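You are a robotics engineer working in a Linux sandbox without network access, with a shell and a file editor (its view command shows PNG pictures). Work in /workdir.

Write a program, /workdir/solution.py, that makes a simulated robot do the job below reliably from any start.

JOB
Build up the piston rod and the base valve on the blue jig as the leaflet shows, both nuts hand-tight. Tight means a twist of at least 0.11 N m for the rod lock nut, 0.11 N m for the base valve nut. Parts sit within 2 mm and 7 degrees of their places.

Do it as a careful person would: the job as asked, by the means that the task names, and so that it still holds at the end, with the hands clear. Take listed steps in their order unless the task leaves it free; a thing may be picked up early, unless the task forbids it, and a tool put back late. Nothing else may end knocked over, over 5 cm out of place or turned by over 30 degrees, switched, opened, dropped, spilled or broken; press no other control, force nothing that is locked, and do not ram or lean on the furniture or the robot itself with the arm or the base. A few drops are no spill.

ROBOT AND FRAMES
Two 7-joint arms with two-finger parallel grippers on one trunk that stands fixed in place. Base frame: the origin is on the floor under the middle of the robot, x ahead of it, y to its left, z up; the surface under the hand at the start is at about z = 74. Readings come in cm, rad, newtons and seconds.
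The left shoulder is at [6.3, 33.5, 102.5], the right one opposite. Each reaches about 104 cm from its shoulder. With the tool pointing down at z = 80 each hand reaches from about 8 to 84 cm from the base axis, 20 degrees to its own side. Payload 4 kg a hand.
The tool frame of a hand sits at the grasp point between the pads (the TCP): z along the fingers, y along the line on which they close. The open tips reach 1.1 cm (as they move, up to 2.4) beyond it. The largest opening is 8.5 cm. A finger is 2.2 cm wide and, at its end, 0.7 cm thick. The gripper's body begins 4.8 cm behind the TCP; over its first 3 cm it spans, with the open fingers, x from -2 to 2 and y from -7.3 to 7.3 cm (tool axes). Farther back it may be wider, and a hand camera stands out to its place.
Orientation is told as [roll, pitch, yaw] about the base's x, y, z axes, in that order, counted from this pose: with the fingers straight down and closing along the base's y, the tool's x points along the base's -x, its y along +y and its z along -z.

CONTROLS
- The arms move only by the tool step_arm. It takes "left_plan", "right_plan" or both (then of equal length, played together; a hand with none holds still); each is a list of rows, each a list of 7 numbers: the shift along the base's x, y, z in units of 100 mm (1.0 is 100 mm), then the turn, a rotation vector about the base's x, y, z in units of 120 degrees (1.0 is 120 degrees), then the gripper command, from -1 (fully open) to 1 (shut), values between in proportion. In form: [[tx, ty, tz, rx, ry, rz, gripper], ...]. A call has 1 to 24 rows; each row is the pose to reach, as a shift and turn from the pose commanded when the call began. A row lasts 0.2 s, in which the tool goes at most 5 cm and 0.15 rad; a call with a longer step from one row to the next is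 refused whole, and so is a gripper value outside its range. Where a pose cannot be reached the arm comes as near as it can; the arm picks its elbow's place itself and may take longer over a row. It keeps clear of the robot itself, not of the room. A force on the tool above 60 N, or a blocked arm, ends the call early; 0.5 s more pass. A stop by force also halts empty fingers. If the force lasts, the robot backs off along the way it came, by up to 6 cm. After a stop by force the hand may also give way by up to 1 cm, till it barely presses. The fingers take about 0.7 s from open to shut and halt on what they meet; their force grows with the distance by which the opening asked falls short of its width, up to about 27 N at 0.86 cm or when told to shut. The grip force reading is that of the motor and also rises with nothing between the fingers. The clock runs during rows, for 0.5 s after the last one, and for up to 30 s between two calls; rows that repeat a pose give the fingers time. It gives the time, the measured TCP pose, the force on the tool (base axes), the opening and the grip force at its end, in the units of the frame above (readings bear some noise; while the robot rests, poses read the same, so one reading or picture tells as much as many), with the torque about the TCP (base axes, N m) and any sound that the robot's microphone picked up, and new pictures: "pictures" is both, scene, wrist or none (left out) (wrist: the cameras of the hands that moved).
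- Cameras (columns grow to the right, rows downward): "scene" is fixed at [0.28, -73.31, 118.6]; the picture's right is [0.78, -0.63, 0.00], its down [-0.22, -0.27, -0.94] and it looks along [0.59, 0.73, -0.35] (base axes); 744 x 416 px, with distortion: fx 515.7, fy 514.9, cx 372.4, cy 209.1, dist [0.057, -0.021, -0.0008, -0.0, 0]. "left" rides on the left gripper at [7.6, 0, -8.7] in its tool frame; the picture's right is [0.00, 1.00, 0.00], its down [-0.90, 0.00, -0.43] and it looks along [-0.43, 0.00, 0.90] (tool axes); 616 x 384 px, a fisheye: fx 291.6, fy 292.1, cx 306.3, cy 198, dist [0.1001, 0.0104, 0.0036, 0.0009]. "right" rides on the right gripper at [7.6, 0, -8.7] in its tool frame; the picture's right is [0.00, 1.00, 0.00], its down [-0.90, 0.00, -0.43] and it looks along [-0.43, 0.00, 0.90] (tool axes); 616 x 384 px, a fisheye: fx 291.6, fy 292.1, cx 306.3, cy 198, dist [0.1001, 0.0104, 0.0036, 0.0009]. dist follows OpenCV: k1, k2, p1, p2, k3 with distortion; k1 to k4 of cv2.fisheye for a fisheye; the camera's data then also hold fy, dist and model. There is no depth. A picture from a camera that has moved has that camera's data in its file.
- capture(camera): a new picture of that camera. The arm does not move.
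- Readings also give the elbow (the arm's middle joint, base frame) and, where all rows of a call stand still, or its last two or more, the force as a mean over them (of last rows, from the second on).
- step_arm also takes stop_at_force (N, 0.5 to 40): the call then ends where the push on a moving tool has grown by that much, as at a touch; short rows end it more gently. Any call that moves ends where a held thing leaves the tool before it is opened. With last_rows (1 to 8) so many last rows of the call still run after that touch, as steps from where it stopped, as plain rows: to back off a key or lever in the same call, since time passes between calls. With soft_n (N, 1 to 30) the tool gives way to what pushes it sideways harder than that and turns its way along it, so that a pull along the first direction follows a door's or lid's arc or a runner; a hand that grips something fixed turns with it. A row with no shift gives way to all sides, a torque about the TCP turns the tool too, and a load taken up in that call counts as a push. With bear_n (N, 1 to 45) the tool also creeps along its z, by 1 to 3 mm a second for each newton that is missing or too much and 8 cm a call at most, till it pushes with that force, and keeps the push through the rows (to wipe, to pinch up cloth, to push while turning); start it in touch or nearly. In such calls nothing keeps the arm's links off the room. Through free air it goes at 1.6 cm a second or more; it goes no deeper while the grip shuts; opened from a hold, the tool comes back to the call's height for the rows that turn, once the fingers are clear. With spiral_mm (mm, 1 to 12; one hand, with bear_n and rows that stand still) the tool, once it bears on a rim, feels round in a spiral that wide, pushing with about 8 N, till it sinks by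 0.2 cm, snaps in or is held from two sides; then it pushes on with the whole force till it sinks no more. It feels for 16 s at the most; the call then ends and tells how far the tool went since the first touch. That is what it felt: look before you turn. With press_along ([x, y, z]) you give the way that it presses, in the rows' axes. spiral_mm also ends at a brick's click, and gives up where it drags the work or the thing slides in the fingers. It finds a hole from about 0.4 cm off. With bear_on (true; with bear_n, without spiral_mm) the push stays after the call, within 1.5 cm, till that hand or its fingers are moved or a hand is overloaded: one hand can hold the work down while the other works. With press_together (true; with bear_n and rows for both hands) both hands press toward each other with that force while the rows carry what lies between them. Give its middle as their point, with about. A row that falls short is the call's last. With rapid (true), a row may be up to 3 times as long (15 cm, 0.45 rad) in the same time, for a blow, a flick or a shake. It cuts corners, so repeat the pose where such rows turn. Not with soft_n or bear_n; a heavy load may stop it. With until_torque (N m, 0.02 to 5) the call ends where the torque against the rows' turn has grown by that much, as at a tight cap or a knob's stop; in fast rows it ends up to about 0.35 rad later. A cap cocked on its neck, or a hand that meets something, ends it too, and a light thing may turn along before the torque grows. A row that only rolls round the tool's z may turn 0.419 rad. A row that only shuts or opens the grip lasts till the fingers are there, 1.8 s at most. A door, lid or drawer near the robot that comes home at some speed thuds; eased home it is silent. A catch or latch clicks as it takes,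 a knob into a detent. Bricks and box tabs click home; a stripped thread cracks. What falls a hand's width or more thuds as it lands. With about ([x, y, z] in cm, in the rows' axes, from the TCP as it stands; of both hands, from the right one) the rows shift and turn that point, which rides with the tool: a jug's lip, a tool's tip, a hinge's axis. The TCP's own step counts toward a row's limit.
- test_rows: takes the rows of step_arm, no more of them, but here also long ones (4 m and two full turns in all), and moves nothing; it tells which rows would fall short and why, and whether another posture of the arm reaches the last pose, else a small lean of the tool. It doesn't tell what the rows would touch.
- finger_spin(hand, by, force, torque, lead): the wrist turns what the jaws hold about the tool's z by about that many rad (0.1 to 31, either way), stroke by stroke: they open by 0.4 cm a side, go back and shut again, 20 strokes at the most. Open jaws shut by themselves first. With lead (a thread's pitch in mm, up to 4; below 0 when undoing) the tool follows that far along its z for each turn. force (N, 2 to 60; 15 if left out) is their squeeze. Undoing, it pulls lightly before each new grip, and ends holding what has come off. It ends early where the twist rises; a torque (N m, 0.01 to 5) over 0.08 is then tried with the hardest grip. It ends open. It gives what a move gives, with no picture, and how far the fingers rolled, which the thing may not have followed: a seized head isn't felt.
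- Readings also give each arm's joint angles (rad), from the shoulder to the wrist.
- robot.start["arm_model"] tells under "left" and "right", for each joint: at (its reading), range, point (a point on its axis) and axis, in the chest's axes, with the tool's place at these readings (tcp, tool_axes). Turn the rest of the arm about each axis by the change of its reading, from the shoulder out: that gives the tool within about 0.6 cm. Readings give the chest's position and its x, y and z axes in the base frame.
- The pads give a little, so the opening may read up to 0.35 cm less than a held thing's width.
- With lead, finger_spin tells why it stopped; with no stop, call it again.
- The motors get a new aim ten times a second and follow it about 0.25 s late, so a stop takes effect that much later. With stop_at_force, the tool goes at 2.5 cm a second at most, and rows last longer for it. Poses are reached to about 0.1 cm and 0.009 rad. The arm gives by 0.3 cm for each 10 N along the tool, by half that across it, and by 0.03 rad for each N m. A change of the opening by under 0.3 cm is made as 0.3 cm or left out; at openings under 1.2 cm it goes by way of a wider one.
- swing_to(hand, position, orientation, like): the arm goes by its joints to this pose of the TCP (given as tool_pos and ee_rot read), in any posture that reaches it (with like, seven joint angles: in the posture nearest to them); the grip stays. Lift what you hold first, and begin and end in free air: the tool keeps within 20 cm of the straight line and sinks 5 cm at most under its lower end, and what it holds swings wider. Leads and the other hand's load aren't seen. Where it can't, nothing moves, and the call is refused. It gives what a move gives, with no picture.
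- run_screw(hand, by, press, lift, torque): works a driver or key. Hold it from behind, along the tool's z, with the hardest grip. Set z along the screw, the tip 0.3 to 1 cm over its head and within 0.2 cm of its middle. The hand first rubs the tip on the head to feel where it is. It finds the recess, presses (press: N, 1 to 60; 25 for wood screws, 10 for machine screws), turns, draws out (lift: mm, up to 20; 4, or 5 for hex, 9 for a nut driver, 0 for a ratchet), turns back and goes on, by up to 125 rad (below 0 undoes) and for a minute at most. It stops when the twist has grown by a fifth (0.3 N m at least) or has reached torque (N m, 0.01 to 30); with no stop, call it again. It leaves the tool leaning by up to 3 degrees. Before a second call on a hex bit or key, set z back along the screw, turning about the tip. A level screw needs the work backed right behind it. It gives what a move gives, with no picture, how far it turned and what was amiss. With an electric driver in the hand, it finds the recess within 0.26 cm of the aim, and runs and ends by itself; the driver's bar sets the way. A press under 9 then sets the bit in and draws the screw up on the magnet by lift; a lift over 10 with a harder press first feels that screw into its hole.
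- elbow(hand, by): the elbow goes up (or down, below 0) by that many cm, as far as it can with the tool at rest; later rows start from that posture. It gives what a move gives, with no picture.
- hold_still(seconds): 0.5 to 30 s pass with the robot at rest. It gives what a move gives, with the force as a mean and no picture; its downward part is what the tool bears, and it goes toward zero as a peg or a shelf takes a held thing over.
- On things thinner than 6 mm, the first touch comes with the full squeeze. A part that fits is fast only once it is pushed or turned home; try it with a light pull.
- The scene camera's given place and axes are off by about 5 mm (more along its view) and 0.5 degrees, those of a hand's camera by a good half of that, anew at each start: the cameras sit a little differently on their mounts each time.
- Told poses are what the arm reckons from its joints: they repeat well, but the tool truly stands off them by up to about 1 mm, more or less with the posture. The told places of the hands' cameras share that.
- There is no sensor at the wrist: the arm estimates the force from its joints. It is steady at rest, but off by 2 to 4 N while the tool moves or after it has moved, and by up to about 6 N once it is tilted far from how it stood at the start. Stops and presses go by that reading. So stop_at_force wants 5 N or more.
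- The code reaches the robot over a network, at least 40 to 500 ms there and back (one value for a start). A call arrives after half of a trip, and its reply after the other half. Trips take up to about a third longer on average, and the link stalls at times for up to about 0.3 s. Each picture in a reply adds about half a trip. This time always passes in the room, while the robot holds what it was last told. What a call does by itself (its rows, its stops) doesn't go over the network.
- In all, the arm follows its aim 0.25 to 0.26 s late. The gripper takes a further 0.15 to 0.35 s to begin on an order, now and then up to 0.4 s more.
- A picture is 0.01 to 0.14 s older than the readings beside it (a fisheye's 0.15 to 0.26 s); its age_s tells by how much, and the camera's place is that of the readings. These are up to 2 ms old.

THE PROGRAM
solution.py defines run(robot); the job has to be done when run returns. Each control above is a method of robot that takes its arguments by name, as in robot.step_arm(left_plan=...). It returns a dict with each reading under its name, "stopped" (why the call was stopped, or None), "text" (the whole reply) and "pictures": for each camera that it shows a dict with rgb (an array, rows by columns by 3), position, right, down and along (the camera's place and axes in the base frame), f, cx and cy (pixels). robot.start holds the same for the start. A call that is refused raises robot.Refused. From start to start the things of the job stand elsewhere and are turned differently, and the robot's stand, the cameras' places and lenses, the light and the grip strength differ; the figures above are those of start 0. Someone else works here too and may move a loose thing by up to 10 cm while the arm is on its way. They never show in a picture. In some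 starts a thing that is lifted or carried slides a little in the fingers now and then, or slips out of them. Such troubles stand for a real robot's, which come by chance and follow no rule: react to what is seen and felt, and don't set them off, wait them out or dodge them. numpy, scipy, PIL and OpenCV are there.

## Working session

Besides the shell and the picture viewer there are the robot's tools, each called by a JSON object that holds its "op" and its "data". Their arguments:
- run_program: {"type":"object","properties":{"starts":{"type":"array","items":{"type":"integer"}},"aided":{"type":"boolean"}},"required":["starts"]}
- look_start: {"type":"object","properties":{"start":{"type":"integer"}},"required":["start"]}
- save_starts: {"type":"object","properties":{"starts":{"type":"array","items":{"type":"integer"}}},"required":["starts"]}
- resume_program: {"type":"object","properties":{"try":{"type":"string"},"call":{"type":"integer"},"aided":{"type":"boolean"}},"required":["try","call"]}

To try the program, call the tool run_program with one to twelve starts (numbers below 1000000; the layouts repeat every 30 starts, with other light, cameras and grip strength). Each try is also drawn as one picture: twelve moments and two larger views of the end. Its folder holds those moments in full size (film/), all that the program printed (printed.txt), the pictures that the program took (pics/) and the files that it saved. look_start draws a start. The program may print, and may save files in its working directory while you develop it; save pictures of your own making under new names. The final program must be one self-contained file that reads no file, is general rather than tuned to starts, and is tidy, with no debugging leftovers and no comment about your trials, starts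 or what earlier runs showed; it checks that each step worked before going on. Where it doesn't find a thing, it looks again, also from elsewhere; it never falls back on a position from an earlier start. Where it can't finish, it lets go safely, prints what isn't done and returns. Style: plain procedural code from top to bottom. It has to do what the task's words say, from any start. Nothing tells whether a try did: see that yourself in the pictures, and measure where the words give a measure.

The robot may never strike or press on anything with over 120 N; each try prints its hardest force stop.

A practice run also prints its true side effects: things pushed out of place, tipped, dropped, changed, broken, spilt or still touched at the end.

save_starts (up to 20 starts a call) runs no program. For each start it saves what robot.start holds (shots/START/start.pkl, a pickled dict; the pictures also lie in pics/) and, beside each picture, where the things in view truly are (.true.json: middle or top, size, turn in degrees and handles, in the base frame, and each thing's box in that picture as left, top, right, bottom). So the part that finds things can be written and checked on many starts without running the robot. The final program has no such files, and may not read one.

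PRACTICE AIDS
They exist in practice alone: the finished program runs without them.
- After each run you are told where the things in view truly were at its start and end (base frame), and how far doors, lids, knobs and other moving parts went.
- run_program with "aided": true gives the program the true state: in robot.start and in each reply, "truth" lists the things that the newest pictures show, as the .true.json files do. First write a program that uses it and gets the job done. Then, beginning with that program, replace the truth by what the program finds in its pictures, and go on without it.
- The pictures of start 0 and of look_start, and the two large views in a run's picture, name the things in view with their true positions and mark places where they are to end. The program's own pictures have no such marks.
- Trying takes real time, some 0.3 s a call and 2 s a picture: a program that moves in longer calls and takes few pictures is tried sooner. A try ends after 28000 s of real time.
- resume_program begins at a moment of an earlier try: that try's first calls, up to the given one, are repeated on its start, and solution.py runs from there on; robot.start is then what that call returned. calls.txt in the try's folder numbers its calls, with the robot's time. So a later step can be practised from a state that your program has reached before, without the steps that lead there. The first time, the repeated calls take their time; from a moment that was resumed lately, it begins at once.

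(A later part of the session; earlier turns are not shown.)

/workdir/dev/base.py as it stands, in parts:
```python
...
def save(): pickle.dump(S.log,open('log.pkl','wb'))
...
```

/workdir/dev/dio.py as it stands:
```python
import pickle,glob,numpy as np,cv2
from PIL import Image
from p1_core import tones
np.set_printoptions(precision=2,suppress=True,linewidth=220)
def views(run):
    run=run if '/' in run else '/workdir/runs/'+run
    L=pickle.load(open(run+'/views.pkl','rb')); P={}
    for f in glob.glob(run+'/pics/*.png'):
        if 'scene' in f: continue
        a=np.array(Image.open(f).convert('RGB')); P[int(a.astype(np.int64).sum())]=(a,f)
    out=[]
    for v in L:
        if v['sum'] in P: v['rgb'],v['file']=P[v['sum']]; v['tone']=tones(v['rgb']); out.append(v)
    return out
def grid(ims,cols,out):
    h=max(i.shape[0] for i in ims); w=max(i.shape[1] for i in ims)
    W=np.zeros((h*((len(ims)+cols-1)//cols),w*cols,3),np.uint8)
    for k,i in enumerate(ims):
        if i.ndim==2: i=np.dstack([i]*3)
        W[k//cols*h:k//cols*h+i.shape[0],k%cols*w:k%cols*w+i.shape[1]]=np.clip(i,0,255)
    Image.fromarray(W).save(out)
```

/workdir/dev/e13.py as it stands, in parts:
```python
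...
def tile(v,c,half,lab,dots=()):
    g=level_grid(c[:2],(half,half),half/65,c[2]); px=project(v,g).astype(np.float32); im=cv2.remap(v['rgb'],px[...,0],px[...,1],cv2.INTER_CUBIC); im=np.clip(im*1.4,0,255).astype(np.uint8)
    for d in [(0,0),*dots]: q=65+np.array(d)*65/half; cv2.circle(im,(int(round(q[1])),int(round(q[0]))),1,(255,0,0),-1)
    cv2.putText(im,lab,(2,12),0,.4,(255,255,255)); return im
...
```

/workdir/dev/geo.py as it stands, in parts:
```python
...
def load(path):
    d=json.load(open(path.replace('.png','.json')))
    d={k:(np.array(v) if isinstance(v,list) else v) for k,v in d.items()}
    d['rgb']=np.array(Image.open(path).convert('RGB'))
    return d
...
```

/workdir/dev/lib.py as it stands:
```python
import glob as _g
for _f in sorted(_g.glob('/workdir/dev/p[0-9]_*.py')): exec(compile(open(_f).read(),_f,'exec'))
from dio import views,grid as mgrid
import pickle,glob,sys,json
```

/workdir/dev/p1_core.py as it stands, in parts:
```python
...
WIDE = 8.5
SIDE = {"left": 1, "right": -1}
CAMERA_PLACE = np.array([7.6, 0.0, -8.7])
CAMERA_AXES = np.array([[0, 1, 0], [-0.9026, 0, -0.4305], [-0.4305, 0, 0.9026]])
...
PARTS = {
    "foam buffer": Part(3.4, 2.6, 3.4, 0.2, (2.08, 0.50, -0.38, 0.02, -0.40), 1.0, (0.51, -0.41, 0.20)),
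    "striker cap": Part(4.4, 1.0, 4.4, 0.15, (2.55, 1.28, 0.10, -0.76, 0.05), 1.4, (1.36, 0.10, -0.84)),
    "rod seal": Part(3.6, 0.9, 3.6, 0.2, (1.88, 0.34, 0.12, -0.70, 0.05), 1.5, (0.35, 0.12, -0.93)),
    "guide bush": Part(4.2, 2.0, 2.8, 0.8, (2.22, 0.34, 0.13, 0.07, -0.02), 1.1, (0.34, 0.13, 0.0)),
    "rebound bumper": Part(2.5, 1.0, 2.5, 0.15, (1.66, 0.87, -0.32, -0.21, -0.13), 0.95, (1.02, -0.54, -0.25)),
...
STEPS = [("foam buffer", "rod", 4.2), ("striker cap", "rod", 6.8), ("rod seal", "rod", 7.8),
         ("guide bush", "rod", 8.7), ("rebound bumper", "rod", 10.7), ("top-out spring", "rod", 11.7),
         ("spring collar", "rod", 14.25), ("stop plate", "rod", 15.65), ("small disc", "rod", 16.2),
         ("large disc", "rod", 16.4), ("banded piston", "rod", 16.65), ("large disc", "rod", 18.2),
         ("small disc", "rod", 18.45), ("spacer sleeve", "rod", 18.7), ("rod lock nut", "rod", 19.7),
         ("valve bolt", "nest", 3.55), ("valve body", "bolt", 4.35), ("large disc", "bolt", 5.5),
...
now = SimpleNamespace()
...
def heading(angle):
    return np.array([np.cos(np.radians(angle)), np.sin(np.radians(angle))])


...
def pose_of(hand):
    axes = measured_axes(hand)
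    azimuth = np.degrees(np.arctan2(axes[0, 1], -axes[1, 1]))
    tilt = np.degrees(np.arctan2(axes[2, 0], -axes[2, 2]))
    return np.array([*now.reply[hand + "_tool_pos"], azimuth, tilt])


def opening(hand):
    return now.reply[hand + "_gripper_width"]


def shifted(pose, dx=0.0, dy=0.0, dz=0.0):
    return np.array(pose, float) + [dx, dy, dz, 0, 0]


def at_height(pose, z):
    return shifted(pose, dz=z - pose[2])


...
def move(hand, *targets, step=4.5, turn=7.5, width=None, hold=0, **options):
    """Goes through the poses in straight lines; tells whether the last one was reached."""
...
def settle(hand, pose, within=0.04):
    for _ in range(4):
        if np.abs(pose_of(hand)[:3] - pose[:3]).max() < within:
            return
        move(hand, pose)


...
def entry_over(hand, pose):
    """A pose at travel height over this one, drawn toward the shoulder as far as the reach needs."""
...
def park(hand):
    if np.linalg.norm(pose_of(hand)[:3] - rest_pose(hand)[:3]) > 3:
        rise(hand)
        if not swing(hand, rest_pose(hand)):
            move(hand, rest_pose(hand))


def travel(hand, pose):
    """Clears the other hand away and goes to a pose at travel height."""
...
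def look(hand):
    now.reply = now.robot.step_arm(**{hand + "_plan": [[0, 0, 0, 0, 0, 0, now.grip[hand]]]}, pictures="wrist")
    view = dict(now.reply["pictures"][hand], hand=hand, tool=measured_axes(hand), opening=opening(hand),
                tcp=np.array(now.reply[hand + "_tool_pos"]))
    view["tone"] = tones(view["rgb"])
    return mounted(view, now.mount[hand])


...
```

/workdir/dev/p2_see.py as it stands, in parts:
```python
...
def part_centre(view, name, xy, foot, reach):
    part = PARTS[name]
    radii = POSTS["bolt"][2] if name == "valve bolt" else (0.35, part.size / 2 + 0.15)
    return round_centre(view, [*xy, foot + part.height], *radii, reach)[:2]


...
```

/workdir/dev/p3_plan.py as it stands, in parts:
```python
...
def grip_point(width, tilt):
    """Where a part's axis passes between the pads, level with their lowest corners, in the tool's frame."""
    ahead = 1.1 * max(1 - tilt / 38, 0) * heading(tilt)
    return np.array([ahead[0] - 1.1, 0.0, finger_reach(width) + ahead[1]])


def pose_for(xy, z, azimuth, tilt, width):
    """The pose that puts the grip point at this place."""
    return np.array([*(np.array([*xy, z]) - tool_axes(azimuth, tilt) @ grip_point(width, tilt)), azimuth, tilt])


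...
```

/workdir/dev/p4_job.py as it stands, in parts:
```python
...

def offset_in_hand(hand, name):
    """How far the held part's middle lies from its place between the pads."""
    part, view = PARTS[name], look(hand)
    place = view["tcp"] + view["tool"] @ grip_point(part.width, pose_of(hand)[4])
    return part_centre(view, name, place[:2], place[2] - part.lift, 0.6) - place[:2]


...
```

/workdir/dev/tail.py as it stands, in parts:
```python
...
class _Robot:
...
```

```bash
cd /workdir; for s in 90 91 99 101; do echo == $s; grep -E "offset_in_hand|move!|REFUSED|text|stopped " runs/019_start$s/trace.txt | awk '$1<720' | sed -E 's/\(right,/(R,/; s/\(left,/(L,/; s/offset_in_hand//; s/the commanded pose.*//; s/the force on the tool changed.*/force/' | cut -c1-170 | awk '{ if ($0 ~ /move!/) print; else printf "%s | ", $0 }' | sed -E 's/ +/ /g' | cut -c1-700 | head -24; done
```

```text
== 90
 73 169.4 (L,foam buffer) -> [0.09 0.03] | 102 239.4 (L,striker cap) -> [0.09 0.03] | 128 305.8 (L,rod seal) -> [0.03 0.06] | 160 376.5 (L,guide bush) -> [0.06 0.04] | 190 439.0 (L,rebound bumper) -> [0.04 0.06] | 227 513.0 (R,top-out spring) -> [-0.04 -0.07] | 259 580.5 (L,spring collar) -> [0.06 0.03] | 291 647.9 (R,stop plate) -> [-0.02 -0.06] | 318 702.1 (R,small disc) -> [0.06 0.02] | 338 749.1 (R,large disc) -> [-0.05 -0.06] | 363 805.9 (R,banded piston) -> [ 0.01 -0.04] | 392 859.1 (R,large disc) -> [-0.05 -0.06] | 418 907.6 (R,small disc) -> [-0.01 -0.05] | 443 955.9 (R,spacer sleeve) -> [ 0.04 -0.01] | 473 1024.3 (L,rod lock nut) -> [0.02 0.07] | 479 1035.6 move! left want [ 59.96 7
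 592 1387.8 (R,valve bolt) -> [0.46 0.11] | 599 1399.3 move! right want [58.85 -2.84 81.16 19.79 38. ] at [58.86 -2.86 81.6 19.64 37.99] F [-2.1, 0.2, 0.4] w 0.76 stopped in row 12 (right hand): force
 601 1405.6 move! right want [58.85 -2.84 81.16 19.79 38. ] at [58.83 -2.84 81.6 19.99 38.22] F [-2.2, 1.0, -0.3] w 0.76 stopped in row 4 (right hand): force
 603 1410.2 move! right want [58.85 -2.84 81.16 19.79 38. ] at [58.84 -2.85 81.59 19.98 37.87] F [-1.0, 0.3, -0.4] w 0.76 stopped in row 12 (right hand): force
 605 1416.8 move! right want [58.85 -2.84 81.16 19.79 38. ] at [58.87 -2.88 81.59 19.76 37.99] F [-0.8, 0.8, -0.6] w 0.76 stopped in row 5 (right hand): force
 610 1424.7 move! right want [58.85 -2.84 81.16 19.79 38. ] at [58.89 -2.81 81.59 19.58 37.82] F [-1.0, 0.1, 0.3] w 0.76 stopped in row 11 (right hand): force
 612 1431.4 move! right want [58.85 -2.84 81.16 19.79 38. ] at [58.86 -2.89 81.58 19.77 38.22] F [-2.8, -0.3, 0.2] w 0.76 stopped in row 6 (right hand): force
 616 1438.4 move! right want [58.85 -2.84 81.16 19.79 38. ] at [58.86 -2.79 81.6 19.83 38.22] F [-1.4, 0.6, -1.0] w 0.76 stopped in row 12 (right hand): force
 618 1445.2 move! right want [58.85 -2.84 81.16 19.79 38. ] at [58.84 -2.83 81.59 19.76 37.99] F [-1.4, 0.2, -0.7] w 0.76 stopped in row 6 (right hand): force
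 642 1504.1 (R,valve bolt) -> [ 0. -0.03] | 675 1578.7 (L,valve body) -> [-0.05 0.06] | 707 1647.9 (R,large disc) -> [-0.02 -0.03] | 
== 91
 69 138.4 (L,foam buffer) -> [-0.03 -0.11] | 79 154.2 move! left want [ 64.43 -7. 91.62 -30.07 38. ] at [ 64.44 -7.05 92.2 -30.18 38.27] F [2.8, -0.3, 2.8] w 2.95 stopped in row 14 (left hand): force
 81 160.8 move! left want [ 64.43 -7. 91.62 -30.07 38. ] at [ 64.44 -7.06 91.9 -29.84 38.22] F [2.3, -3.7, 0.9] w 3.24 stopped in row 8 (left hand): force
 86 169.0 move! left want [ 64.43 -7. 91.62 -30.07 38. ] at [ 64.46 -7.06 91.74 -29.95 38.1 ] F [2.5, 0.2, 1.0] w 3.28 stopped in row 14 (left hand): force
 105 201.4 (L,striker cap) -> [-0.02 -0.11] | 136 257.5 (L,rod seal) -> [-0.09 -0.08] | 173 318.9 move! right want [45.23 22.78 79.36 50. 38. ] at [45.09 22.56 78.58 49.88 37.41] F [0.2, -0.6, -1.5] w 3.01 
 177 325.7 (R,guide bush) -> [0.07 0.05] | 190 343.4 move! right want [64.51 -7.75 92.26 19.93 38. ] at [64.46 -7.75 92.94 19.87 37.99] F [-0.5, -0.8, 0.6] w 3.01 stopped in row 9 (right hand): force
 219 405.6 (L,rebound bumper) -> [-0.08 -0.08] | 252 458.9 (L,top-out spring) -> [-0.01 -0.12] | 287 510.7 (L,spring collar) -> [-0.12 -0.06] | 314 562.2 (R,stop plate) -> [-0.02 0.01] | 338 603.1 (R,small disc) -> [0. 0.02] | 362 643.4 (R,large disc) -> [-0.13 -0.01] | 369 652.3 move! right want [64.7 -7.69 95.97 19.93 38. ] at [64.67 -7.67 96.62 19.51 37.82] F [-0.9, 0.3, 0.3] w 2.65 stopped in row 10 (right hand): force
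 371 658.9 move! right want [64.7 -7.69 95.97 19.93 38. ] at [64.69 -7.71 96.56 19.95 38.1 ] F [-2.5, 1.4, 0.8] w 2.59 stopped in row 9 (right hand): force
 376 665.5 move! right want [64.7 -7.69 95.97 19.93 38. ] at [64.63 -7.66 96.43 19.84 37.82] F [-0.1, -0.3, 1.2] w 2.59 stopped in row 12 (right hand): force
 378 671.7 move! right want [64.7 -7.69 95.97 19.93 38. ] at [64.61 -7.68 96.09 19.99 37.99] F [-2.2, -0.4, 1.0] w 2.59 stopped in row 6 (right hand): force
 398 710.5 (L,banded piston) -> [-0.06 -0.11] | 422 756.5 (R,large disc) -> [-0.08 0.02] | 429 766.0 move! right want [64.65 -7.72 95.97 19.93 38. ] at [64.59 -7.69 96.51 19.8 38.1 ] F [0.0, 0.6, 0.9] w 2.59 stopped in row 14 (right hand): force
 431 772.0 move! right want [64.65 -7.72 95.97 19.93 38. ] at [64.68 -7.76 96.61 19.69 38.1 ] F [-1.6, 0.3, 1.2] w 2.59 stopped in row 5 (right hand): force
 434 777.0 move! right want [64.65 -7.72 95.97 19.93 38. ] at [64.67 -7.71 96.59 19.8 37.99] F [-2.2, -0.1, -0.1] w 2.59 stopped in row 14 (right hand): force
 436 783.2 move! right want [64.65 -7.72 95.97 19.93 38. ] at [64.57 -7.71 96.4 19.8 37.99] F [-1.2, -0.7, 0.8] w 2.59 stopped in row 7 (right hand): force
 441 789.5 move! right want [64.65 -7.72 95.97 19.93 38. ] at [64.67 -7.66 96.54 20.32 37.99] F [-0.6, 0.4, 1.7] w 2.59 stopped in row 12 (right hand): force
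 443 795.7 move! right want [64.65 -7.72 95.97 19.93 38. ] at [64.56 -7.69 96.38 19.8 37.93] F [0.1, 0.6, 0.7] w 2.59 stopped in row 7 (right hand): force
 446 800.6 move! right want [64.65 -7.72 95.97 19.93 38. ] at [64.69 -7.69 96.55 20.2 37.99] F [-0.8, 0.4, -0.6] w 2.59 stopped in row 13 (right hand): force
 448 806.8 move! right want [64.65 -7.72 95.97 19.93 38. ] at [64.58 -7.67 96.43 19.84 38.1 ] F [-1.2, -0.8, 0.7] w 2.59 stopped in row 6 (right hand): force
 492 885.0 (R,large disc) -> [-0.06 0.03] | 499 893.6 move! right want [64.63 -7.73 95.97 19.93 38. ] at [64.73 -7.69 97.03 20.02 37.7 ] F [-3.4, -0.6, 1.3] w 2.59 stopped in row 8 (right hand): force
 501 899.9 move! right want [64.63 -7.73 95.97 19.93 38. ] at [64.82 -7.81 97.15 19.7 38.56] F [-0.6, -0.2, -0.1] w 2.59 stopped in row 7 (right hand): force
 506 905.6 move! right want [64.63 -7.73 95.97 19.93 38. ] at [64.57 -7.69 96.89 20.06 37.7 ] F [-1.9, -1.0, 0.0] w 2.59 stopped in row 8 (right hand): force
 508 911.8 move! right want [64.63 -7.73 95.97 19.93 38. ] at [64.58 -7.71 96.92 20.2 38.1 ] F [-3.7, 1.0, 1.3] w 2.59 stopped in row 7 (right hand): force
 513 917.4 move! right want [64.63 -7.73 95.97 19.93 38. ] at [64.54 -7.71 96.83 19.57 38.1 ] F [-1.4, 1.6, 1.4] w 2.59 stopped in row 8 (right hand): force
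 515 923.5 move! right want [64.63 -7.73 95.97 19.93 38. ] at [64.55 -7.71 96.82 20.16 38.1 ] F [-3.0, 2.6, 2.1] w 2.59 stopped in row 6 (right hand): force
 520 929.0 move! right want [64.63 -7.73 95.97 19.93 38. ] at [64.53 -7.68 96.79 19.91 37.87] F [-0.8, 0.6, 1.4] w 2.59 stopped in row 8 (right hand): force
== 99
 75 144.9 (R,foam buffer) -> [-0.04 0.02] | 86 161.2 move! right want [64.54 2.23 91.62 30.26 38. ] at [64.54 2.25 92.22 30.31 38.22] F [1.1, 1.5, 0.3] w 3.33 stopped in row 10 (right hand): force
 126 254.3 (R,striker cap) -> [0.01 0.05] | 205 404.8 (L,rod seal) -> [-0.02 -0.16] | 214 419.7 move! left want [ 64.46 2.76 91.6 -29.74 38. ] at [ 64.48 2.73 92.11 -29.58 37.87] F [3.6, 2.0, -0.7] w 3.47 stopped in row 12 (left hand): force
 234 460.7 (L,guide bush) -> [-0.01 -0.15] | 262 508.9 (L,rebound bumper) -> [-0.08 -0.12] | 285 556.7 (L,top-out spring) -> [-0.01 -0.13] | 315 603.9 (L,spring collar) -> [-0.02 -0.15] | 326 620.4 move! left want [ 64.42 2.77 91.61 -29.74 38. ] at [ 64.43 2.75 92.05 -29.89 37.7 ] F [1.0, 4.3, -2.1] w 2.72 stopped in row 13 (left hand): force
 328 626.6 move! left want [ 64.42 2.77 91.61 -29.74 38. ] at [ 64.4 2.79 92.05 -29.6 38.16] F [2.7, 1.8, -1.6] w 2.72 stopped in row 7 (left hand): force
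 351 666.7 (L,stop plate) -> [-0.1 -0.09] | 379 712.1 (L,small disc) -> [-0.11 -0.1 ] | 401 755.1 (L,large disc) -> [-0.08 -0.14] | 422 793.1 (L,banded piston) -> [-0.06 -0.13] | 447 838.8 (R,large disc) -> [-0.07 0.03] | 469 874.9 (R,small disc) -> [0.01 0.05] | 494 914.8 (R,spacer sleeve) -> [0.05 0.08] | 532 977.3 (L,rod lock nut) -> [-0.02 -0.15] | 535 983.3 move! left want [ 65. 2.42 96.64 -29.74 0. ] at [ 64.99 2.38 97.08 -29.71 0.11] F [1.9, -0.6, 1.2] w 1.67 stopped in row 14 (left hand): force
 662 1301.8 (R,valve bolt) -> [-0.04 0.04] | 696 1354.2 (R,valve body) -> [0.04 0.05] | 
== 101
 84 153.3 (L,foam buffer) -> [-0.07 -0.01] | 96 170.8 move! left want [ 69.3 7.7 91.62 -20.13 38. ] at [ 69.31 7.68 92.15 -20.39 38.1 ] F [-0.9, -2.4, -0.6] w 3.37 stopped in row 11 (left hand): for
 116 209.5 (L,striker cap) -> [ 0. -0.06] | 145 258.8 (L,rod seal) -> [-0.03 -0.04] | 176 320.2 (R,guide bush) -> [ 0.01 -0.05] | 185 335.1 move! right want [69.54 7.17 92.26 29.87 38. ] at [69.51 7.15 92.85 30.18 37.99] F [-1.9, 0.4, 0.3] w 2.92 stopped in row 11 (right hand): force
 187 341.0 move! right want [69.54 7.17 92.26 29.87 38. ] at [69.52 7.16 92.89 29.74 37.99] F [-2.5, 1.0, 0.0] w 2.92 stopped in row 5 (right hand): force
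 189 345.5 move! right want [69.54 7.17 92.26 29.87 38. ] at [69.49 7.18 92.26 29.78 37.99] F [-3.5, -0.5, 0.9] w 2.92 stopped in row 14 (right hand): force
 215 388.5 (L,rebound bumper) -> [-0.02 -0.04] | 249 442.7 (L,top-out spring) -> [ 0.04 -0.04] | 277 491.6 (L,spring collar) -> [-0.03 -0.05] | 301 539.6 (R,stop plate) -> [-0.04 -0.08] | 304 545.9 move! right want [69.58 7.19 95.98 29.87 38. ] at [69.51 7.17 96.58 29.46 37.99] F [-2.9, 1.2, 1.6] w 2.24 stopped in row 13 (right hand): force
 306 552.1 move! right want [69.58 7.19 95.98 29.87 38. ] at [69.55 7.16 96.63 30. 37.99] F [-3.9, 0.1, 2.4] w 2.24 stopped in row 7 (right hand): force
 311 558.8 move! right want [69.58 7.19 95.98 29.87 38. ] at [69.54 7.2 96.61 29.88 37.99] F [-0.4, 0.1, 2.9] w 2.24 stopped in row 13 (right hand): force
 313 565.3 move! right want [69.58 7.19 95.98 29.87 38. ] at [69.52 7.18 96.2 29.92 37.99] F [-4.2, -2.0, 3.5] w 2.24 stopped in row 7 (right hand): force
 337 605.3 (R,small disc) -> [ 0.01 -0.06] | 341 612.8 move! right want [69.52 7.16 96. 29.87 38. ] at [69.48 7.18 96.55 29.73 38.22] F [-2.1, 0.6, 1.0] w 1.84 stopped in row 13 (right hand): force
 360 652.0 (R,large disc) -> [-0.03 -0.04] | 367 662.5 move! right want [69.58 7.16 95.97 29.87 38. ] at [69.57 7.11 96.64 29.69 38.1 ] F [-2.1, 1.0, 2.7] w 2.65 stopped in row 13 (right hand): force
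 369 668.8 move! right want [69.58 7.16 95.97 29.87 38. ] at [69.47 7.18 96.48 30.23 37.82] F [-1.7, 0.1, 1.2] w 2.65 stopped in row 7 (right hand): force
 372 673.7 move! right want [69.58 7.16 95.97 29.87 38. ] at [69.53 7.13 96.62 29.74 37.93] F [-2.6, 2.5, 1.9] w 2.65 stopped in row 10 (right hand): force
 374 679.6 move! right want [69.58 7.16 95.97 29.87 38. ] at [69.5 7.11 96.57 29.87 37.87] F [-2.8, 0.1, 1.6] w 2.65 stopped in row 5 (right hand): force
 377 684.2 move! right want [69.58 7.16 95.97 29.87 38. ] at [69.48 7.13 96.52 29.83 37.7 ] F [-1.9, 0.6, 1.4] w 2.65 stopped in row 12 (right hand): force
 379 690.3 move! right want [69.58 7.16 95.97 29.87 38. ] at [69.52 7.15 96.41 30.06 38.1 ] F [-5.3, 0.8, 1.0] w 2.65 stopped in row 6 (right hand): force
 405 730.7 (R,banded piston) -> [ 0.06 -0.03] | 433 774.0 (R,large disc) -> [ 0. -0.02] | 436 780.1 move! right want [69.55 7.14 95.97 29.87 38. ] at [69.49 7.13 96.55 29.83 37.7 ] F [-2.4, 0.6, 0.5] w 2.65 stopped in row 12 (right hand): force
 438 786.7 move! right want [69.55 7.14 95.97 29.87 38. ] at [69.49 7.12 96.58 29.93 38.1 ] F [-4.0, 1.7, 2.6] w 2.65 stopped in row 8 (right hand): force
 441 791.8 move! right want [69.55 7.14 95.97 29.87 38. ] at [69.5 7.16 96.55 29.93 37.82] F [-1.6, 2.5, 2.4] w 2.65 stopped in row 10 (right hand): force
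 443 798.0 move! right want [69.55 7.14 95.97 29.87 38. ] at [69.53 7.1 96.58 29.89 38.22] F [-3.2, 1.6, 0.7] w 2.65 stopped in row 7 (right hand): force
 446 802.8 move! right want [69.55 7.14 95.97 29.87 38. ] at [69.46 7.12 96.45 29.86 37.59] F [-1.4, 1.0, 0.9] w 2.65 stopped in row 12 (right hand): force
 448 809.3 move! right want [69.55 7.14 95.97 29.87 38. ] at [69.42 7.11 96.11 29.82 38.22] F [-4.8, 0.7, 3.0] w 2.65 stopped in row 7 (right hand): force
 471 846.4 (R,small disc) -> [ 0.06 -0.03] | 499 887.9 (R,spacer sleeve) -> [ 0.05 -0.03] | 504 895.6 move! right want [69.48 7.13 96.55 29.87 38. ] at [69.43 7.13 97.05 29.85 37.93] F [-3.6, 0.0, 1.1] w 1.77 stopped in row 13 (right hand): force
 563 1007.3 (L,rod lock nut) -> [-0.07 -0.02] | 569 1017.2 move! left want [ 69.85 7.46 96.7 -20.13 3. ] at [ 69.91 7.48 97. -20.48 3.09] F [1.1, 0.0, 0.2] w 1.67 stopped in row 20 (left hand): force
 683 1325.6 (R,valve bolt) -> [-0.56 0.63] | 706 1373.6 (R,valve bolt) -> [-0.76 -0.52] | 
```

```bash
cd /workdir/dev; cat > e16.py <<'E'
from e13 import *
A=[]
for r in (90,91,99,101):
    V=views(f'019_start{r}'); row=[]
    for v in V:
        if v['tag']=='sight' and v['step'][1]=='rod':
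            tilt=np.degrees(np.arctan2(v['tool'][2,0],-v['tool'][2,2]))
            key=(v['hand'],'rod',tilt<5); xy=V[-1]['sighted'].get(key)
            if xy is None: continue
            row.append(tile(v,np.r_[xy,94.5],1,f"{r}{v['hand'][0]} t{tilt:.0f}",[heading(a)*.4 for a in range(0,360,45)]))
            print(r,key,xy,v['place'])
    row=row[:3]+[row[0]*0]*(3-len(row[:3]))
    for v in V:
        if v['tag']=='offset_in_hand' and v['step'][0] in('large disc','small disc','stop plate') and len(row)<10:
            n=v['step'][0]; p=PARTS[n]; tilt=np.degrees(np.arctan2(v['tool'][2,0],-v['tool'][2,2]))
            pl=v['tcp']+v['tool']@grip_point(p.width,tilt); c=part_centre(v,n,pl[:2],pl[2]-p.lift,.6)
            row.append(tile(v,np.r_[c,pl[2]-p.lift+p.height],1.6,f"{v['call']}{v['hand'][0]}",[heading(a)*q for a in range(0,360,45) for q in (.44,p.size/2)]))
    A+=row+[row[0]*0]*(10-len(row))
mgrid(A,10,'/tmp/a.png')
E
python3 e16.py; python3 -c "
from PIL import Image; i=Image.open('/tmp/a.png'); i.resize((int(i.width*1.4),int(i.height*1.4)),Image.BICUBIC).save('/tmp/a.png')"
```

```text
90 ('left', 'rod', np.False_) [59.91  7.44] [ 59.93   7.56 110.75]
90 ('right', 'rod', np.False_) [59.89  7.44] [ 59.87   7.3  111.37]
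90 ('left', 'rod', np.True_) [60.    7.44] [ 59.73   7.6  107.99]
91 ('left', 'rod', np.False_) [64.9 -7.4] [ 64.85  -7.19 111.27]
91 ('right', 'rod', np.False_) [65.14 -7.49] [ 64.7   -7.65 112.38]
91 ('right', 'rod', np.True_) [64.97 -7.49] [ 65.14  -7.59 108.88]
99 ('right', 'rod', np.False_) [64.99  2.54] [ 64.91   2.43 111.42]
99 ('left', 'rod', np.False_) [64.92  2.32] [ 64.94   2.46 111.22]
99 ('left', 'rod', np.True_) [64.93  2.3 ] [ 64.96   2.41 108.19]
101 ('left', 'rod', np.False_) [69.77  7.49] [ 69.69   7.68 111.89]
101 ('right', 'rod', np.False_) [70.08  7.42] [ 70.07   7.53 111.32]
101 ('left', 'rod', np.True_) [69.88  7.41] [ 70.23   7.58 109.39]
```

View /tmp/a.png

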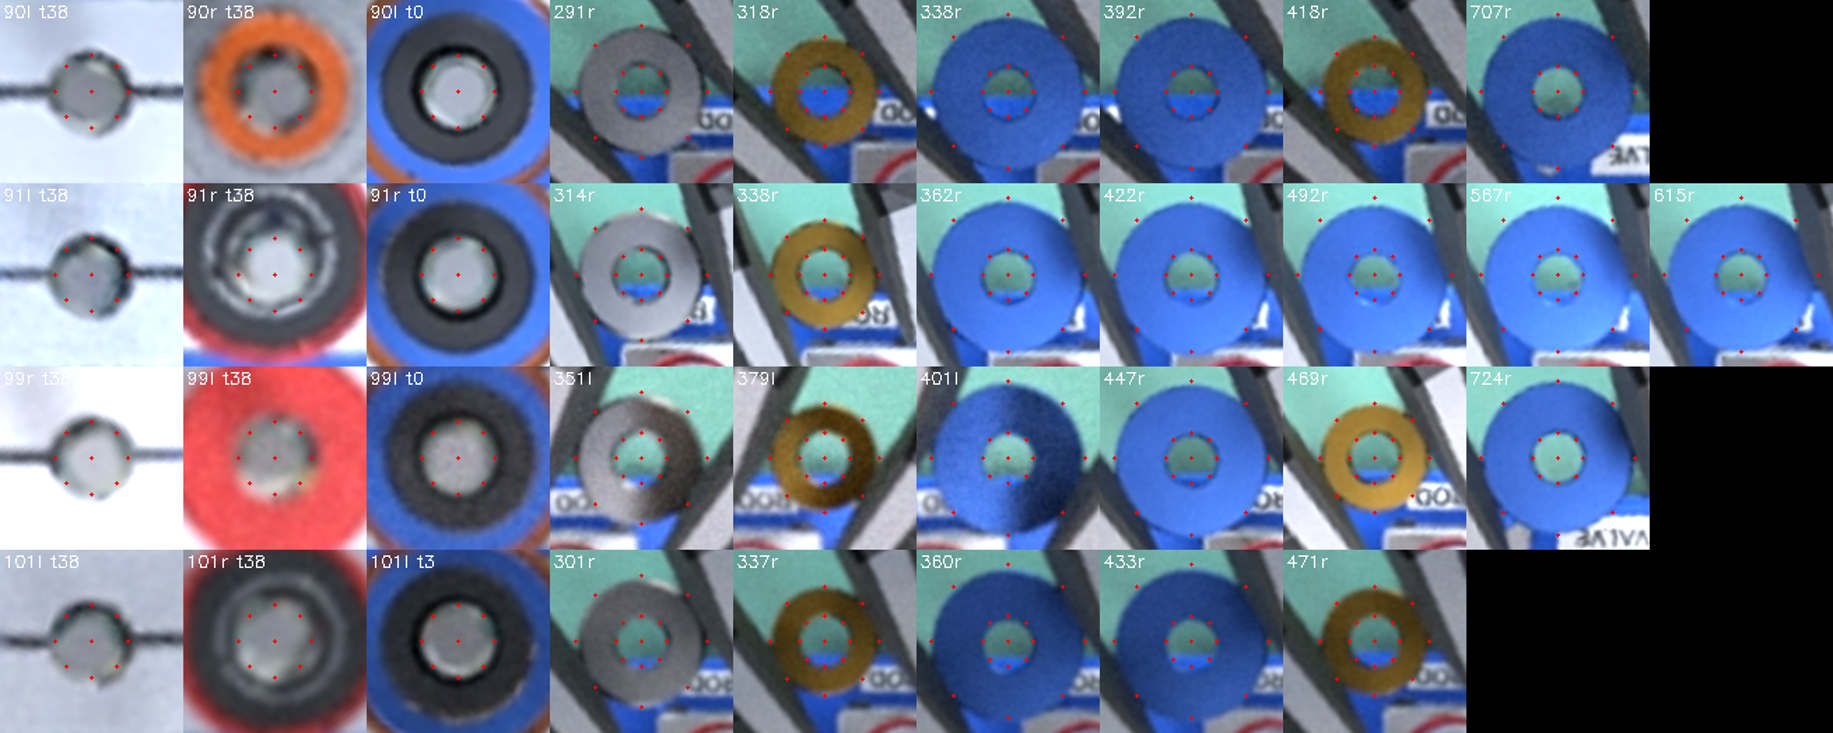

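```bash
cd /workdir/dev; cat > e17.py <<'E'
from e13 import *
A=[]
for r in (90,91,99,101):
    V=views(f'019_start{r}')
    for v in V:
        if v['tag']=='offset_in_hand' and v['step'][0] in('valve bolt','rod lock nut') and len(A)<14:
            n=v['step'][0]; p=PARTS[n]; tilt=np.degrees(np.arctan2(v['tool'][2,0],-v['tool'][2,2]))
            pl=v['tcp']+v['tool']@grip_point(p.width,tilt); c=part_centre(v,n,pl[:2],pl[2]-p.lift,.6)
            A.append(tile(v,np.r_[pl[:2],pl[2]-p.lift+p.height],1.6,f"{r} {v['call']}{v['hand'][0]}",[c-pl[:2]]))
mgrid(A,7,'/tmp/a.png')
E
python3 e17.py; python3 -c "
from PIL import Image; i=Image.open('/tmp/a.png'); i.resize((int(i.width*1.5),int(i.height*1.5)),Image.BICUBIC).save('/tmp/a.png')"; cd ..; for s in 90 101; do grep -E "spin |screw_on" runs/019_start$s/trace.txt | cut -c1-210 | sed -n '1,4p;16,30p'; done; grep -h "60 N\|blocked" runs/019_start99/trace.txt | cut -c1-250 | head
```

```text
 474 1026.5  >screw_on (left,(rod lock nut,rod,19.70),[ 59.96   7.38  97.94 -30.21   0.  ])
 480 1035.6   spin [59.93, 7.4, 97.06] yaw 30 F [0.8, -0.1, 0.2] w 2.6 ['fingers rolled: 2.094', 'strokes: 2']
 482 1046.4   spin [59.85, 7.43, 97.01] yaw 30 F [0.2, -1.7, 0.3] w 2.6 ['fingers rolled: 2.094', 'strokes: 2']
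 485 1059.2   spin [59.89, 7.38, 96.98] yaw 30 F [0.5, -0.9, 0.1] w 2.6 ['fingers rolled: 2.094', 'strokes: 2']
 544 1238.9   spin [59.85, 7.36, 96.53] yaw 31 F [0.0, 0.6, 0.2] w 2.6 ['fingers rolled: 2.094', 'strokes: 2']
 548 1253.0   spin [59.89, 7.38, 96.44] yaw 31 F [-0.4, -1.4, 0.9] w 2.6 ['fingers rolled: 2.094', 'strokes: 2']
 554 1269.0   spin [59.91, 7.38, 96.35] yaw 31 F [0.1, -0.2, 0.3] w 2.6 ['fingers rolled: 2.094', 'strokes: 2']
 557 1281.4   spin [59.91, 7.46, 96.37] yaw 136 F [0.0, 0.2, -0.3] w 2.68 ['fingers rolled: 0.716', 'strokes: 2', 'stopped: the twist at the wrist rose to the torque asked for']
 560 1297.6   spin [59.93, 7.42, 96.36] yaw 135 F [0.7, -1.8, 0.7] w 2.84 ['fingers rolled: 0.017', 'strokes: 2', 'stopped: the twist at the wrist rose to the torque asked for']
 565 1315.5  screw_on  -> True
 564 1009.2  >screw_on (left,(rod lock nut,rod,19.70),[ 69.85   7.46  98.   -20.13   3.  ])
 570 1017.2   spin [69.83, 7.46, 96.93] yaw 40 F [-0.5, -0.3, 0.1] w 2.65 ['fingers rolled: 2.094', 'strokes: 2']
 572 1028.2   spin [69.92, 7.54, 97.02] yaw 39 F [-0.7, 0.4, -1.0] w 2.65 ['fingers rolled: 2.094', 'strokes: 2']
 578 1042.8   spin [69.94, 7.45, 97.0] yaw 40 F [-0.9, -0.2, -0.2] w 2.65 ['fingers rolled: 2.094', 'strokes: 2']
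 632 1201.7   spin [69.79, 7.37, 96.42] yaw 41 F [-0.9, -0.5, -0.5] w 2.65 ['fingers rolled: 2.094', 'strokes: 2']
 635 1213.5   spin [69.81, 7.48, 96.38] yaw 41 F [-1.1, -0.6, -1.0] w 2.65 ['fingers rolled: 2.094', 'strokes: 2']
 637 1224.7   spin [69.88, 7.48, 96.32] yaw 41 F [-0.6, -0.1, -1.2] w 2.65 ['fingers rolled: 2.094', 'strokes: 2']
 643 1239.1   spin [69.85, 7.48, 96.32] yaw 144 F [-0.6, -0.7, -0.4] w 2.69 ['fingers rolled: 0.733', 'strokes: 2', 'stopped: the twist at the wrist rose to the torque asked for']
 645 1253.9   spin [69.84, 7.51, 96.32] yaw 141 F [0.3, -0.3, -1.3] w 2.89 ['fingers rolled: 0.035', 'strokes: 2', 'stopped: the twist at the wrist rose to the torque asked for']
 650 1269.4  screw_on  -> True
 965 1803.9    text step_arm ['stops so far: 1, the hardest at 60 N']
 965 1805.2    move! right want [ 80.26 -43.83  76.7  -10.    38.  ] at [ 80.11 -43.85  76.57 -10.03  37.99] F [-0.1, 0.3, 2.0] w 2.86 stopped in row 3 (right hand): the force on the tool passed its limit at 60 N (the readings are from after the
 966 1805.2    text step_arm ['stops so far: 1, the hardest at 60 N']
 967 1806.8    text step_arm ['stops so far: 1, the hardest at 60 N']
 968 1809.0   text step_arm ['stops so far: 1, the hardest at 60 N']
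 969 1809.9   text swing_to ['stops so far: 1, the hardest at 60 N']
 970 1811.0   text step_arm ['stops so far: 1, the hardest at 60 N']
 972 1814.0    text step_arm ['stops so far: 1, the hardest at 60 N']
 973 1815.5    text step_arm ['stops so far: 1, the hardest at 60 N']
 974 1818.7    text step_arm ['stops so far: 1, the hardest at 60 N']
```

View /tmp/a.png

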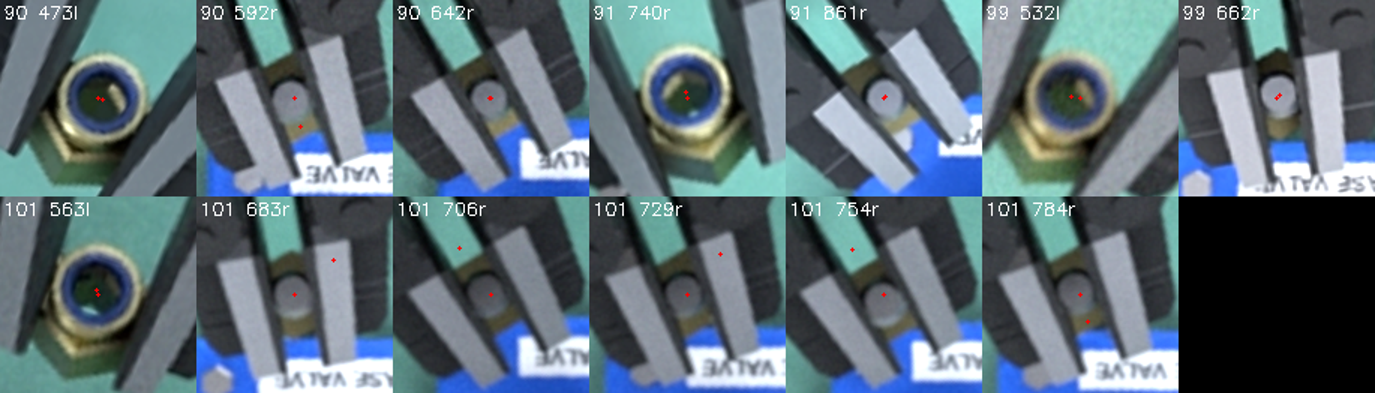

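```bash
cd /workdir; f(){ grep -v -E "choose|sight |strangers|>take|is_seated|stops so far|take_stock" $1 | sed -E 's/way=.*//; s/\(view,/(/; s/the commanded pose.*//; s/ +/ /g' | cut -c1-220; }; f runs/019_start99/trace.txt | awk '$1>=940 && $1<975'; echo; f runs/019_start99/trace.txt | awk '/>fit \(\(cone/{f=1} f' | grep -E "grasp ->|move!|stock|part_centre" | head -14; grep -c . runs/019_start99/calls.txt; echo; f runs/019_start91/trace.txt | awk '/>fit \(\(cone/{f=1} f' | grep -E "grasp ->|move!|stock|part_centre|take" | head -24
```

```text
 943 1771.7 move! right want [ 81.1 -44.04 76.7 -10. 38. ] at [ 81.47 -44.06 77.65 -10.08 39.08] F [-0.5, -0.1, 9.5] w 1.39 
 944 1773.1 move! right want [ 81.1 -44.04 78.7 -10. 38. ] at [ 80.83 -43.95 77.81 -10.07 36.9 ] F [1.3, 0.7, 2.1] w 0.65 stopped in row 3 (right hand): the held thing left the tool; 
 945 1775.4 grasp -> False
 949 1780.1 part_centre (cone spring,[ 81.73 -44.15],74.00,0.84) -> [ 81.18 -44. ]
 949 1780.1 face_share (cone spring,[ 81.18 -44. ],74.00) -> 1.00
 949 1780.1 >grasp (<thing=<name=cone spring xy=[ 81.18 -44. ] foot=74.00 corner=None barred=()> hand=right tilt=38 take=-10.00 
 954 1788.2 move! right want [ 80.55 -43.89 76.7 -10. 38. ] at [ 80.81 -43.86 77.49 -10.23 38.27] F [0.5, -0.3, 8.1] w 1.53 
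 955 1789.5 move! right want [ 80.55 -43.89 78.7 -10. 38. ] at [ 80.29 -43.89 77.88 -9.71 37.59] F [0.6, -0.4, 1.3] w 0.75 stopped in row 3 (right hand): the held thing left the tool; 
 956 1791.7 grasp -> False
 960 1796.7 part_centre (cone spring,[ 81.18 -44. ],74.00,0.84) -> [ 80.89 -43.94]
 960 1796.7 face_share (cone spring,[ 80.89 -43.94],74.00) -> 1.00
 960 1796.7 >grasp (<thing=<name=cone spring xy=[ 80.89 -43.94] foot=74.00 corner=None barred=()> hand=right tilt=38 take=-10.00 
 964 1803.9 move! right want [ 80.26 -43.83 76.7 -10. 38. ] at [ 80.54 -43.76 77.77 -10.18 38.9 ] F [-0.9, 1.6, 10.3] w 0.85 
 965 1805.2 move! right want [ 80.26 -43.83 76.7 -10. 38. ] at [ 80.11 -43.85 76.57 -10.03 37.99] F [-0.1, 0.3, 2.0] w 2.86 stopped in row 3 (right hand): the force on the tool passed its limit at 60 N (the readings are 
 967 1809.0 grasp -> False
 971 1814.0 part_centre (cone spring,[ 80.89 -43.94],74.00,0.84) -> [ 81.13 -43.91]
 971 1814.0 face_share (cone spring,[ 81.13 -43.91],74.00) -> 1.00
 971 1814.0 >grasp (<thing=<name=cone spring xy=[ 81.13 -43.91] foot=74.00 corner=None barred=()> hand=right tilt=38 take=-10.00 

 738 1422.1 part_centre (cone spring,[ 74.56 -42.68],74.00,0.84) -> [ 74.66 -42.77]
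 752 1440.6 grasp -> False
 756 1446.2 part_centre (cone spring,[ 74.66 -42.77],74.00,0.84) -> [ 75.6 -43.39]
 785 1501.6 stock base valve nut[ 42.53 -22.75] cone spring[ 76.24 -43. ] board ([ 67.7 -24.15],74) leaflet (82.40,-36.90,5.40)
 788 1510.3 part_centre (cone spring,[ 76.24 -43. ],74.00,0.84) -> [ 76.33 -43.04]
 795 1523.5 grasp -> False
 799 1529.7 part_centre (cone spring,[ 76.33 -43.04],74.00,0.84) -> [ 77.33 -43.52]
 828 1585.6 stock base valve nut[ 42.55 -22.79] cone spring[ 78.08 -43.34] board ([ 67.7 -24.15],74) leaflet (82.40,-36.90,5.40)
 831 1594.6 part_centre (cone spring,[ 78.08 -43.34],74.00,0.84) -> [ 78.23 -43.34]
 839 1607.7 grasp -> False
 843 1613.0 part_centre (cone spring,[ 78.23 -43.34],74.00,0.84) -> [ 77.86 -42.62]
 872 1665.7 stock base valve nut[ 42.56 -22.75] cone spring[ 82.07 -43.81] board ([ 67.7 -24.15],74) leaflet (82.40,-36.90,5.40)
 875 1675.7 part_centre (cone spring,[ 82.07 -43.81],74.00,0.84) -> [ 82.15 -43.91]
 883 1688.0 move! right want [ 81.52 -43.8 76.7 -10. 38. ] at [ 81.78 -43.84 77.81 -10. 39.13] F [1.5, -0.7, 1.2] w 0.99 stopped in row 3 (right hand): the held thing left the tool; 
1707

 932 1758.8 part_centre (cone spring,[ 76.01 -15.79],74.00,0.84) -> [ 76.17 -15.87]
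 932 1758.8 >grasp (<thing=<name=cone spring xy=[ 76.17 -15.87] foot=74.00 corner=None barred=()> hand=right tilt=38 take=40.00 
 947 1779.3 grasp -> False
 951 1784.6 part_centre (cone spring,[ 76.17 -15.87],74.00,0.84) -> [ 77.06 -15.09]
 980 1838.0 stock cone spring[ 77.65 -14.62] base valve nut[ 78.6 -28.72] board ([ 68.3 -34.05],102) leaflet (82.55,-47.70,-4.35)
 983 1850.1 part_centre (cone spring,[ 77.65 -14.62],74.00,0.84) -> [ 77.73 -14.68]
 983 1850.1 >grasp (<thing=<name=cone spring xy=[ 77.73 -14.68] foot=74.00 corner=None barred=()> hand=right tilt=38 take=40.00 
 989 1859.1 move! right want [ 77.25 -15.09 78.7 40. 38. ] at [ 77.16 -14.99 77.69 40.26 37.82] F [-0.8, 0.6, 0.1] w 1.01 stopped in row 3 (right hand): the held thing left the tool; 
 990 1862.1 grasp -> False
 994 1868.9 part_centre (cone spring,[ 77.73 -14.68],74.00,0.84) -> [ 78.31 -13.96]
1023 1923.1 stock base valve nut[ 78.65 -28.58] cone spring[ 78.83 -13.55] board ([ 68.3 -34.05],102) leaflet (82.55,-47.70,-4.35)
1026 1931.5 part_centre (cone spring,[ 78.83 -13.55],74.00,0.84) -> [ 79.01 -13.58]
1026 1931.5 >grasp (<thing=<name=cone spring xy=[ 79.01 -13.58] foot=74.00 corner=None barred=()> hand=right tilt=38 take=10.00 
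1037 1945.4 move! right want [ 78.39 -13.69 76.7 10. 38. ] at [ 78.38 -13.74 76.94 10.05 38.45] F [0.4, -0.1, 3.6] w 0.0 stopped in row 3 (right hand): the held thing left the tool; 
1040 1950.2 grasp -> False
1044 1956.0 part_centre (cone spring,[ 79.01 -13.58],74.00,0.84) -> [ 79.97 -14.27]
1073 2007.3 stock base valve nut[ 78.59 -28.54] cone spring[ 80.95 -13.32] board ([ 68.3 -34.05],102) leaflet (82.55,-47.70,-4.35)
1073 2007.3 take -> None
1073 2007.3 take -> None
1073 2007.3 take -> None
1073 2007.3 take -> None
1073 2007.3 take -> None
1073 2007.3 take -> None
1073 2007.3 take -> None
```

```bash
cd /workdir; cat dev/build.sh; cat dev/ed.py; grep -h "fit_mount" runs/019_start90/trace.txt | cut -c1-200; python3 - <<'E'
import pickle,sys,numpy as np
sys.path.insert(0,'/workdir/dev')
from lib import *
V=pickle.load(open('/workdir/runs/019_start90/views.pkl','rb'))
np.set_printoptions(precision=4)
for h in SIDE:
    v=[v for v in V if v['hand']==h][-1]
    t=v['tool'].T@(v['place']-v['tcp'])-CAMERA_PLACE
    R=(v['axes']@v['tool']).T@CAMERA_AXES
    print(h,t,Rotation.from_matrix(R).as_rotvec())
print([ (t['name'],t['centre']) for t in V[-3]['truth']][:20])
print(V[-3]['truth'][0])
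E
```

```text
#!/bin/bash
cd /workdir/dev; if [ "$1" = final ]; then cat p[0-9]_*.py > ../solution.py; else cat p[0-9]_*.py tail.py $1 > ../solution.py; fi; python -m py_compile ../solution.py && wc -l ../solution.py
def sub(f,*pairs):
    s=open(f).read()
    for a,b in zip(pairs[::2],pairs[1::2]):
        assert s.count(a)==1,(s.count(a),a[:80])
        s=s.replace(a,b)
    open(f,'w').write(s)
def fn(f,name,text):
    import re
    s=open(f).read(); m=re.search(r'^def %s\(.*?(?=^def |^# -----|\Z)'%name,s,re.S|re.M); assert m,name
    tail='\n\n\n' if m.end()<len(s) else '\n'
    s=s[:m.start()]+(text.strip('\n')+tail if text else '')+s[m.end():]; open(f,'w').write(s)
  39   97.7 fit_mount ((view,view,view,view,view)) -> ([-0.03  0.07 -0.2   0.    0.   -0.  ],([59.93  3.07],90.02))
  52  129.4 fit_mount ((view,view,view,view,view)) -> ([-0.2  -0.09  0.21 -0.   -0.   -0.  ],([59.92  2.91],89.79))
left [-0.197  -0.0937  0.2078] [-0.0022 -0.002  -0.003 ]
right [-0.0341  0.0719 -0.1964] [ 0.0014  0.0008 -0.0019]
[('foam buffer', [60.0, 7.5, 79.5]), ('striker cap', [59.9, 7.5, 81.3]), ('rod seal', [60.0, 7.5, 82.2]), ('guide bush', [60.0, 7.5, 83.7]), ('rebound bumper', [60.0, 7.5, 85.2]), ('top-out spring', [60.0, 7.4, 86.9]), ('spring collar', [60.0, 7.5, 88.6]), ('stop plate', [60.0, 7.5, 89.9]), ('small valve disc', [60.0, 7.5, 92.6]), ('large valve disc', [60.0, -2.5, 79.6]), ('banded piston', [60.0, 7.5, 91.4]), ('large valve disc', [60.1, 7.5, 90.6]), ('small valve disc', [60.1, 7.5, 90.3]), ('spacer sleeve', [60.0, 7.5, 93.2]), ('valve body', [60.0, -2.5, 78.9]), ('large valve disc', [60.0, 7.5, 92.3])]
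{'name': 'foam buffer', 'centre': [60.0, 7.5, 79.5], 'size': [3.4, 3.4, 2.6], 'yaw': 46.0, 'tilt': 0, 'foot_top_z': [78.2, 80.8]}
```

```bash
cd /workdir/dev; cat > x_head.py <<'E'

def init(robot):
    robot=_Robot(robot)
    now.robot, now.reply, now.hand = robot, robot.start, None
    now.grip={hand:-1.0 for hand in SIDE}
    now.mount={'left':np.array([-0.197,-0.0937,0.2078,-0.0022,-0.002,-0.003]),'right':np.array([-0.0341,0.0719,-0.1964,0.0014,0.0008,-0.0019])}
    now.todo, now.things, now.not_there, now.sighted = list(STEPS), [], [], {}
    now.done, now.surveys = [], 0
    now.jig=(np.array([59.93,3.0]),90.0); now.jig_for={h:now.jig for h in SIDE}
def st(h,tag=''):
    r=now.reply; return f"{tag} {pose_of(h)} Fz {r[h+'_ft_force'][2]} w {opening(h)} g {r[h+'_finger_force']}"+(' STOP' if r['stopped'] else '')
def run(robot):
    try: init(robot); exp()
    except Exception: print(_tb.format_exc()[-900:])
    finally:
        _pk.dump(_LOG,open('views.pkl','wb')); open('trace.txt','w').write('\n'.join(_TR)+'\n')
E
cat x_head.py > x1.py; cat >> x1.py <<'E'
def exp():
    h='right'; xy=np.array([41.94,8.36]); n='cone spring'; out=[]
    park('left')
    travel(h,pose_for(xy,100,30,38,2))
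    # side views
    for t in (60,75):
        move(h,pose_for(xy-2*heading(60),76.5,60,t,2),width=WIDE); look(h)
    def centre():
        nonlocal xy
        move(h,pose_for(xy,79.5,30,38,2),width=5,hold=1); v=look(h); xy=part_centre(v,n,xy,74,1.4); return xy
    for t,dz in ((0,0),(0,.1),(0,.2),(0,.35),(0,.6),(0,.9),(20,0),(38,0),(38,.05),(38,0)):
        centre()
        q=pose_for(xy,74,30,t,2.05)
        move(h,shifted(q,dz=3),width=3,hold=2); move(h,shifted(q,dz=.4),step=.5); settle(h,shifted(q,dz=.4))
        move(h,shifted(q,dz=-.5),step=.05,stop_at_force=5); zt=pose_of(h)[2]; a=st(h,'touch')
        g=at_height(q,zt+dz); move(h,g); b=st(h,'pre')
        move(h,pose_of(h),width=1.0,hold=2); c=st(h,'shut')
        z=pose_of(h); move(h,shifted(z,dz=1),step=.3,hold=8); d=st(h,'up')
        move(h,z,step=.2,stop_at_force=6); move(h,pose_of(h),width=3,hold=3); move(h,shifted(z,dz=3))
        out.append(f't{t} dz{dz} xy {xy} nominal z {q[2]:.2f}\n  {a}\n  {b}\n  {c}\n  {d}')
    open('o1.txt','w').write('\n'.join(out)); out=[]
    q=pose_for((54,3),96,30,38,2); travel(h,entry_over(h,q)); move(h,q); out.append(f'want {q}')
    def raw(rows,**k):
        now.reply=now.robot.step_arm(right_plan=[[r[0]/10,r[1]/10,r[2]/10,0,0,0,now.grip[h]] for r in rows],**k); return pose_of(h)
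    c=q[:3]*0
    for tag,rows in [('zero',[(0,0,0)])]*4+[('x.03',[(.03,0,0)])]*8+[('x-.03',[(-.03,0,0)])]*8+[('y.1',[(0,.1,0)])]*4+[('y-.1',[(0,-.1,0)])]*4+[('zero',[(0,0,0)])]*2+[('dn',[(0,0,-.08*k) for k in range(1,13)]),('up',[(0,0,.96)])]*4+[('dn+hold',[(0,0,-.08*min(k,12)) for k in range(1,18)]),('up',[(0,0,.96)]*5)]*3:
        c=c+rows[-1]; p=raw(rows); out.append(f'{tag} {p[:3]-q[:3]-c} {p[3:]-q[3:]}')
    open('o2.txt','w').write('\n'.join(out))
E
./build.sh x1.py
```

```text
994 ../solution.py
```

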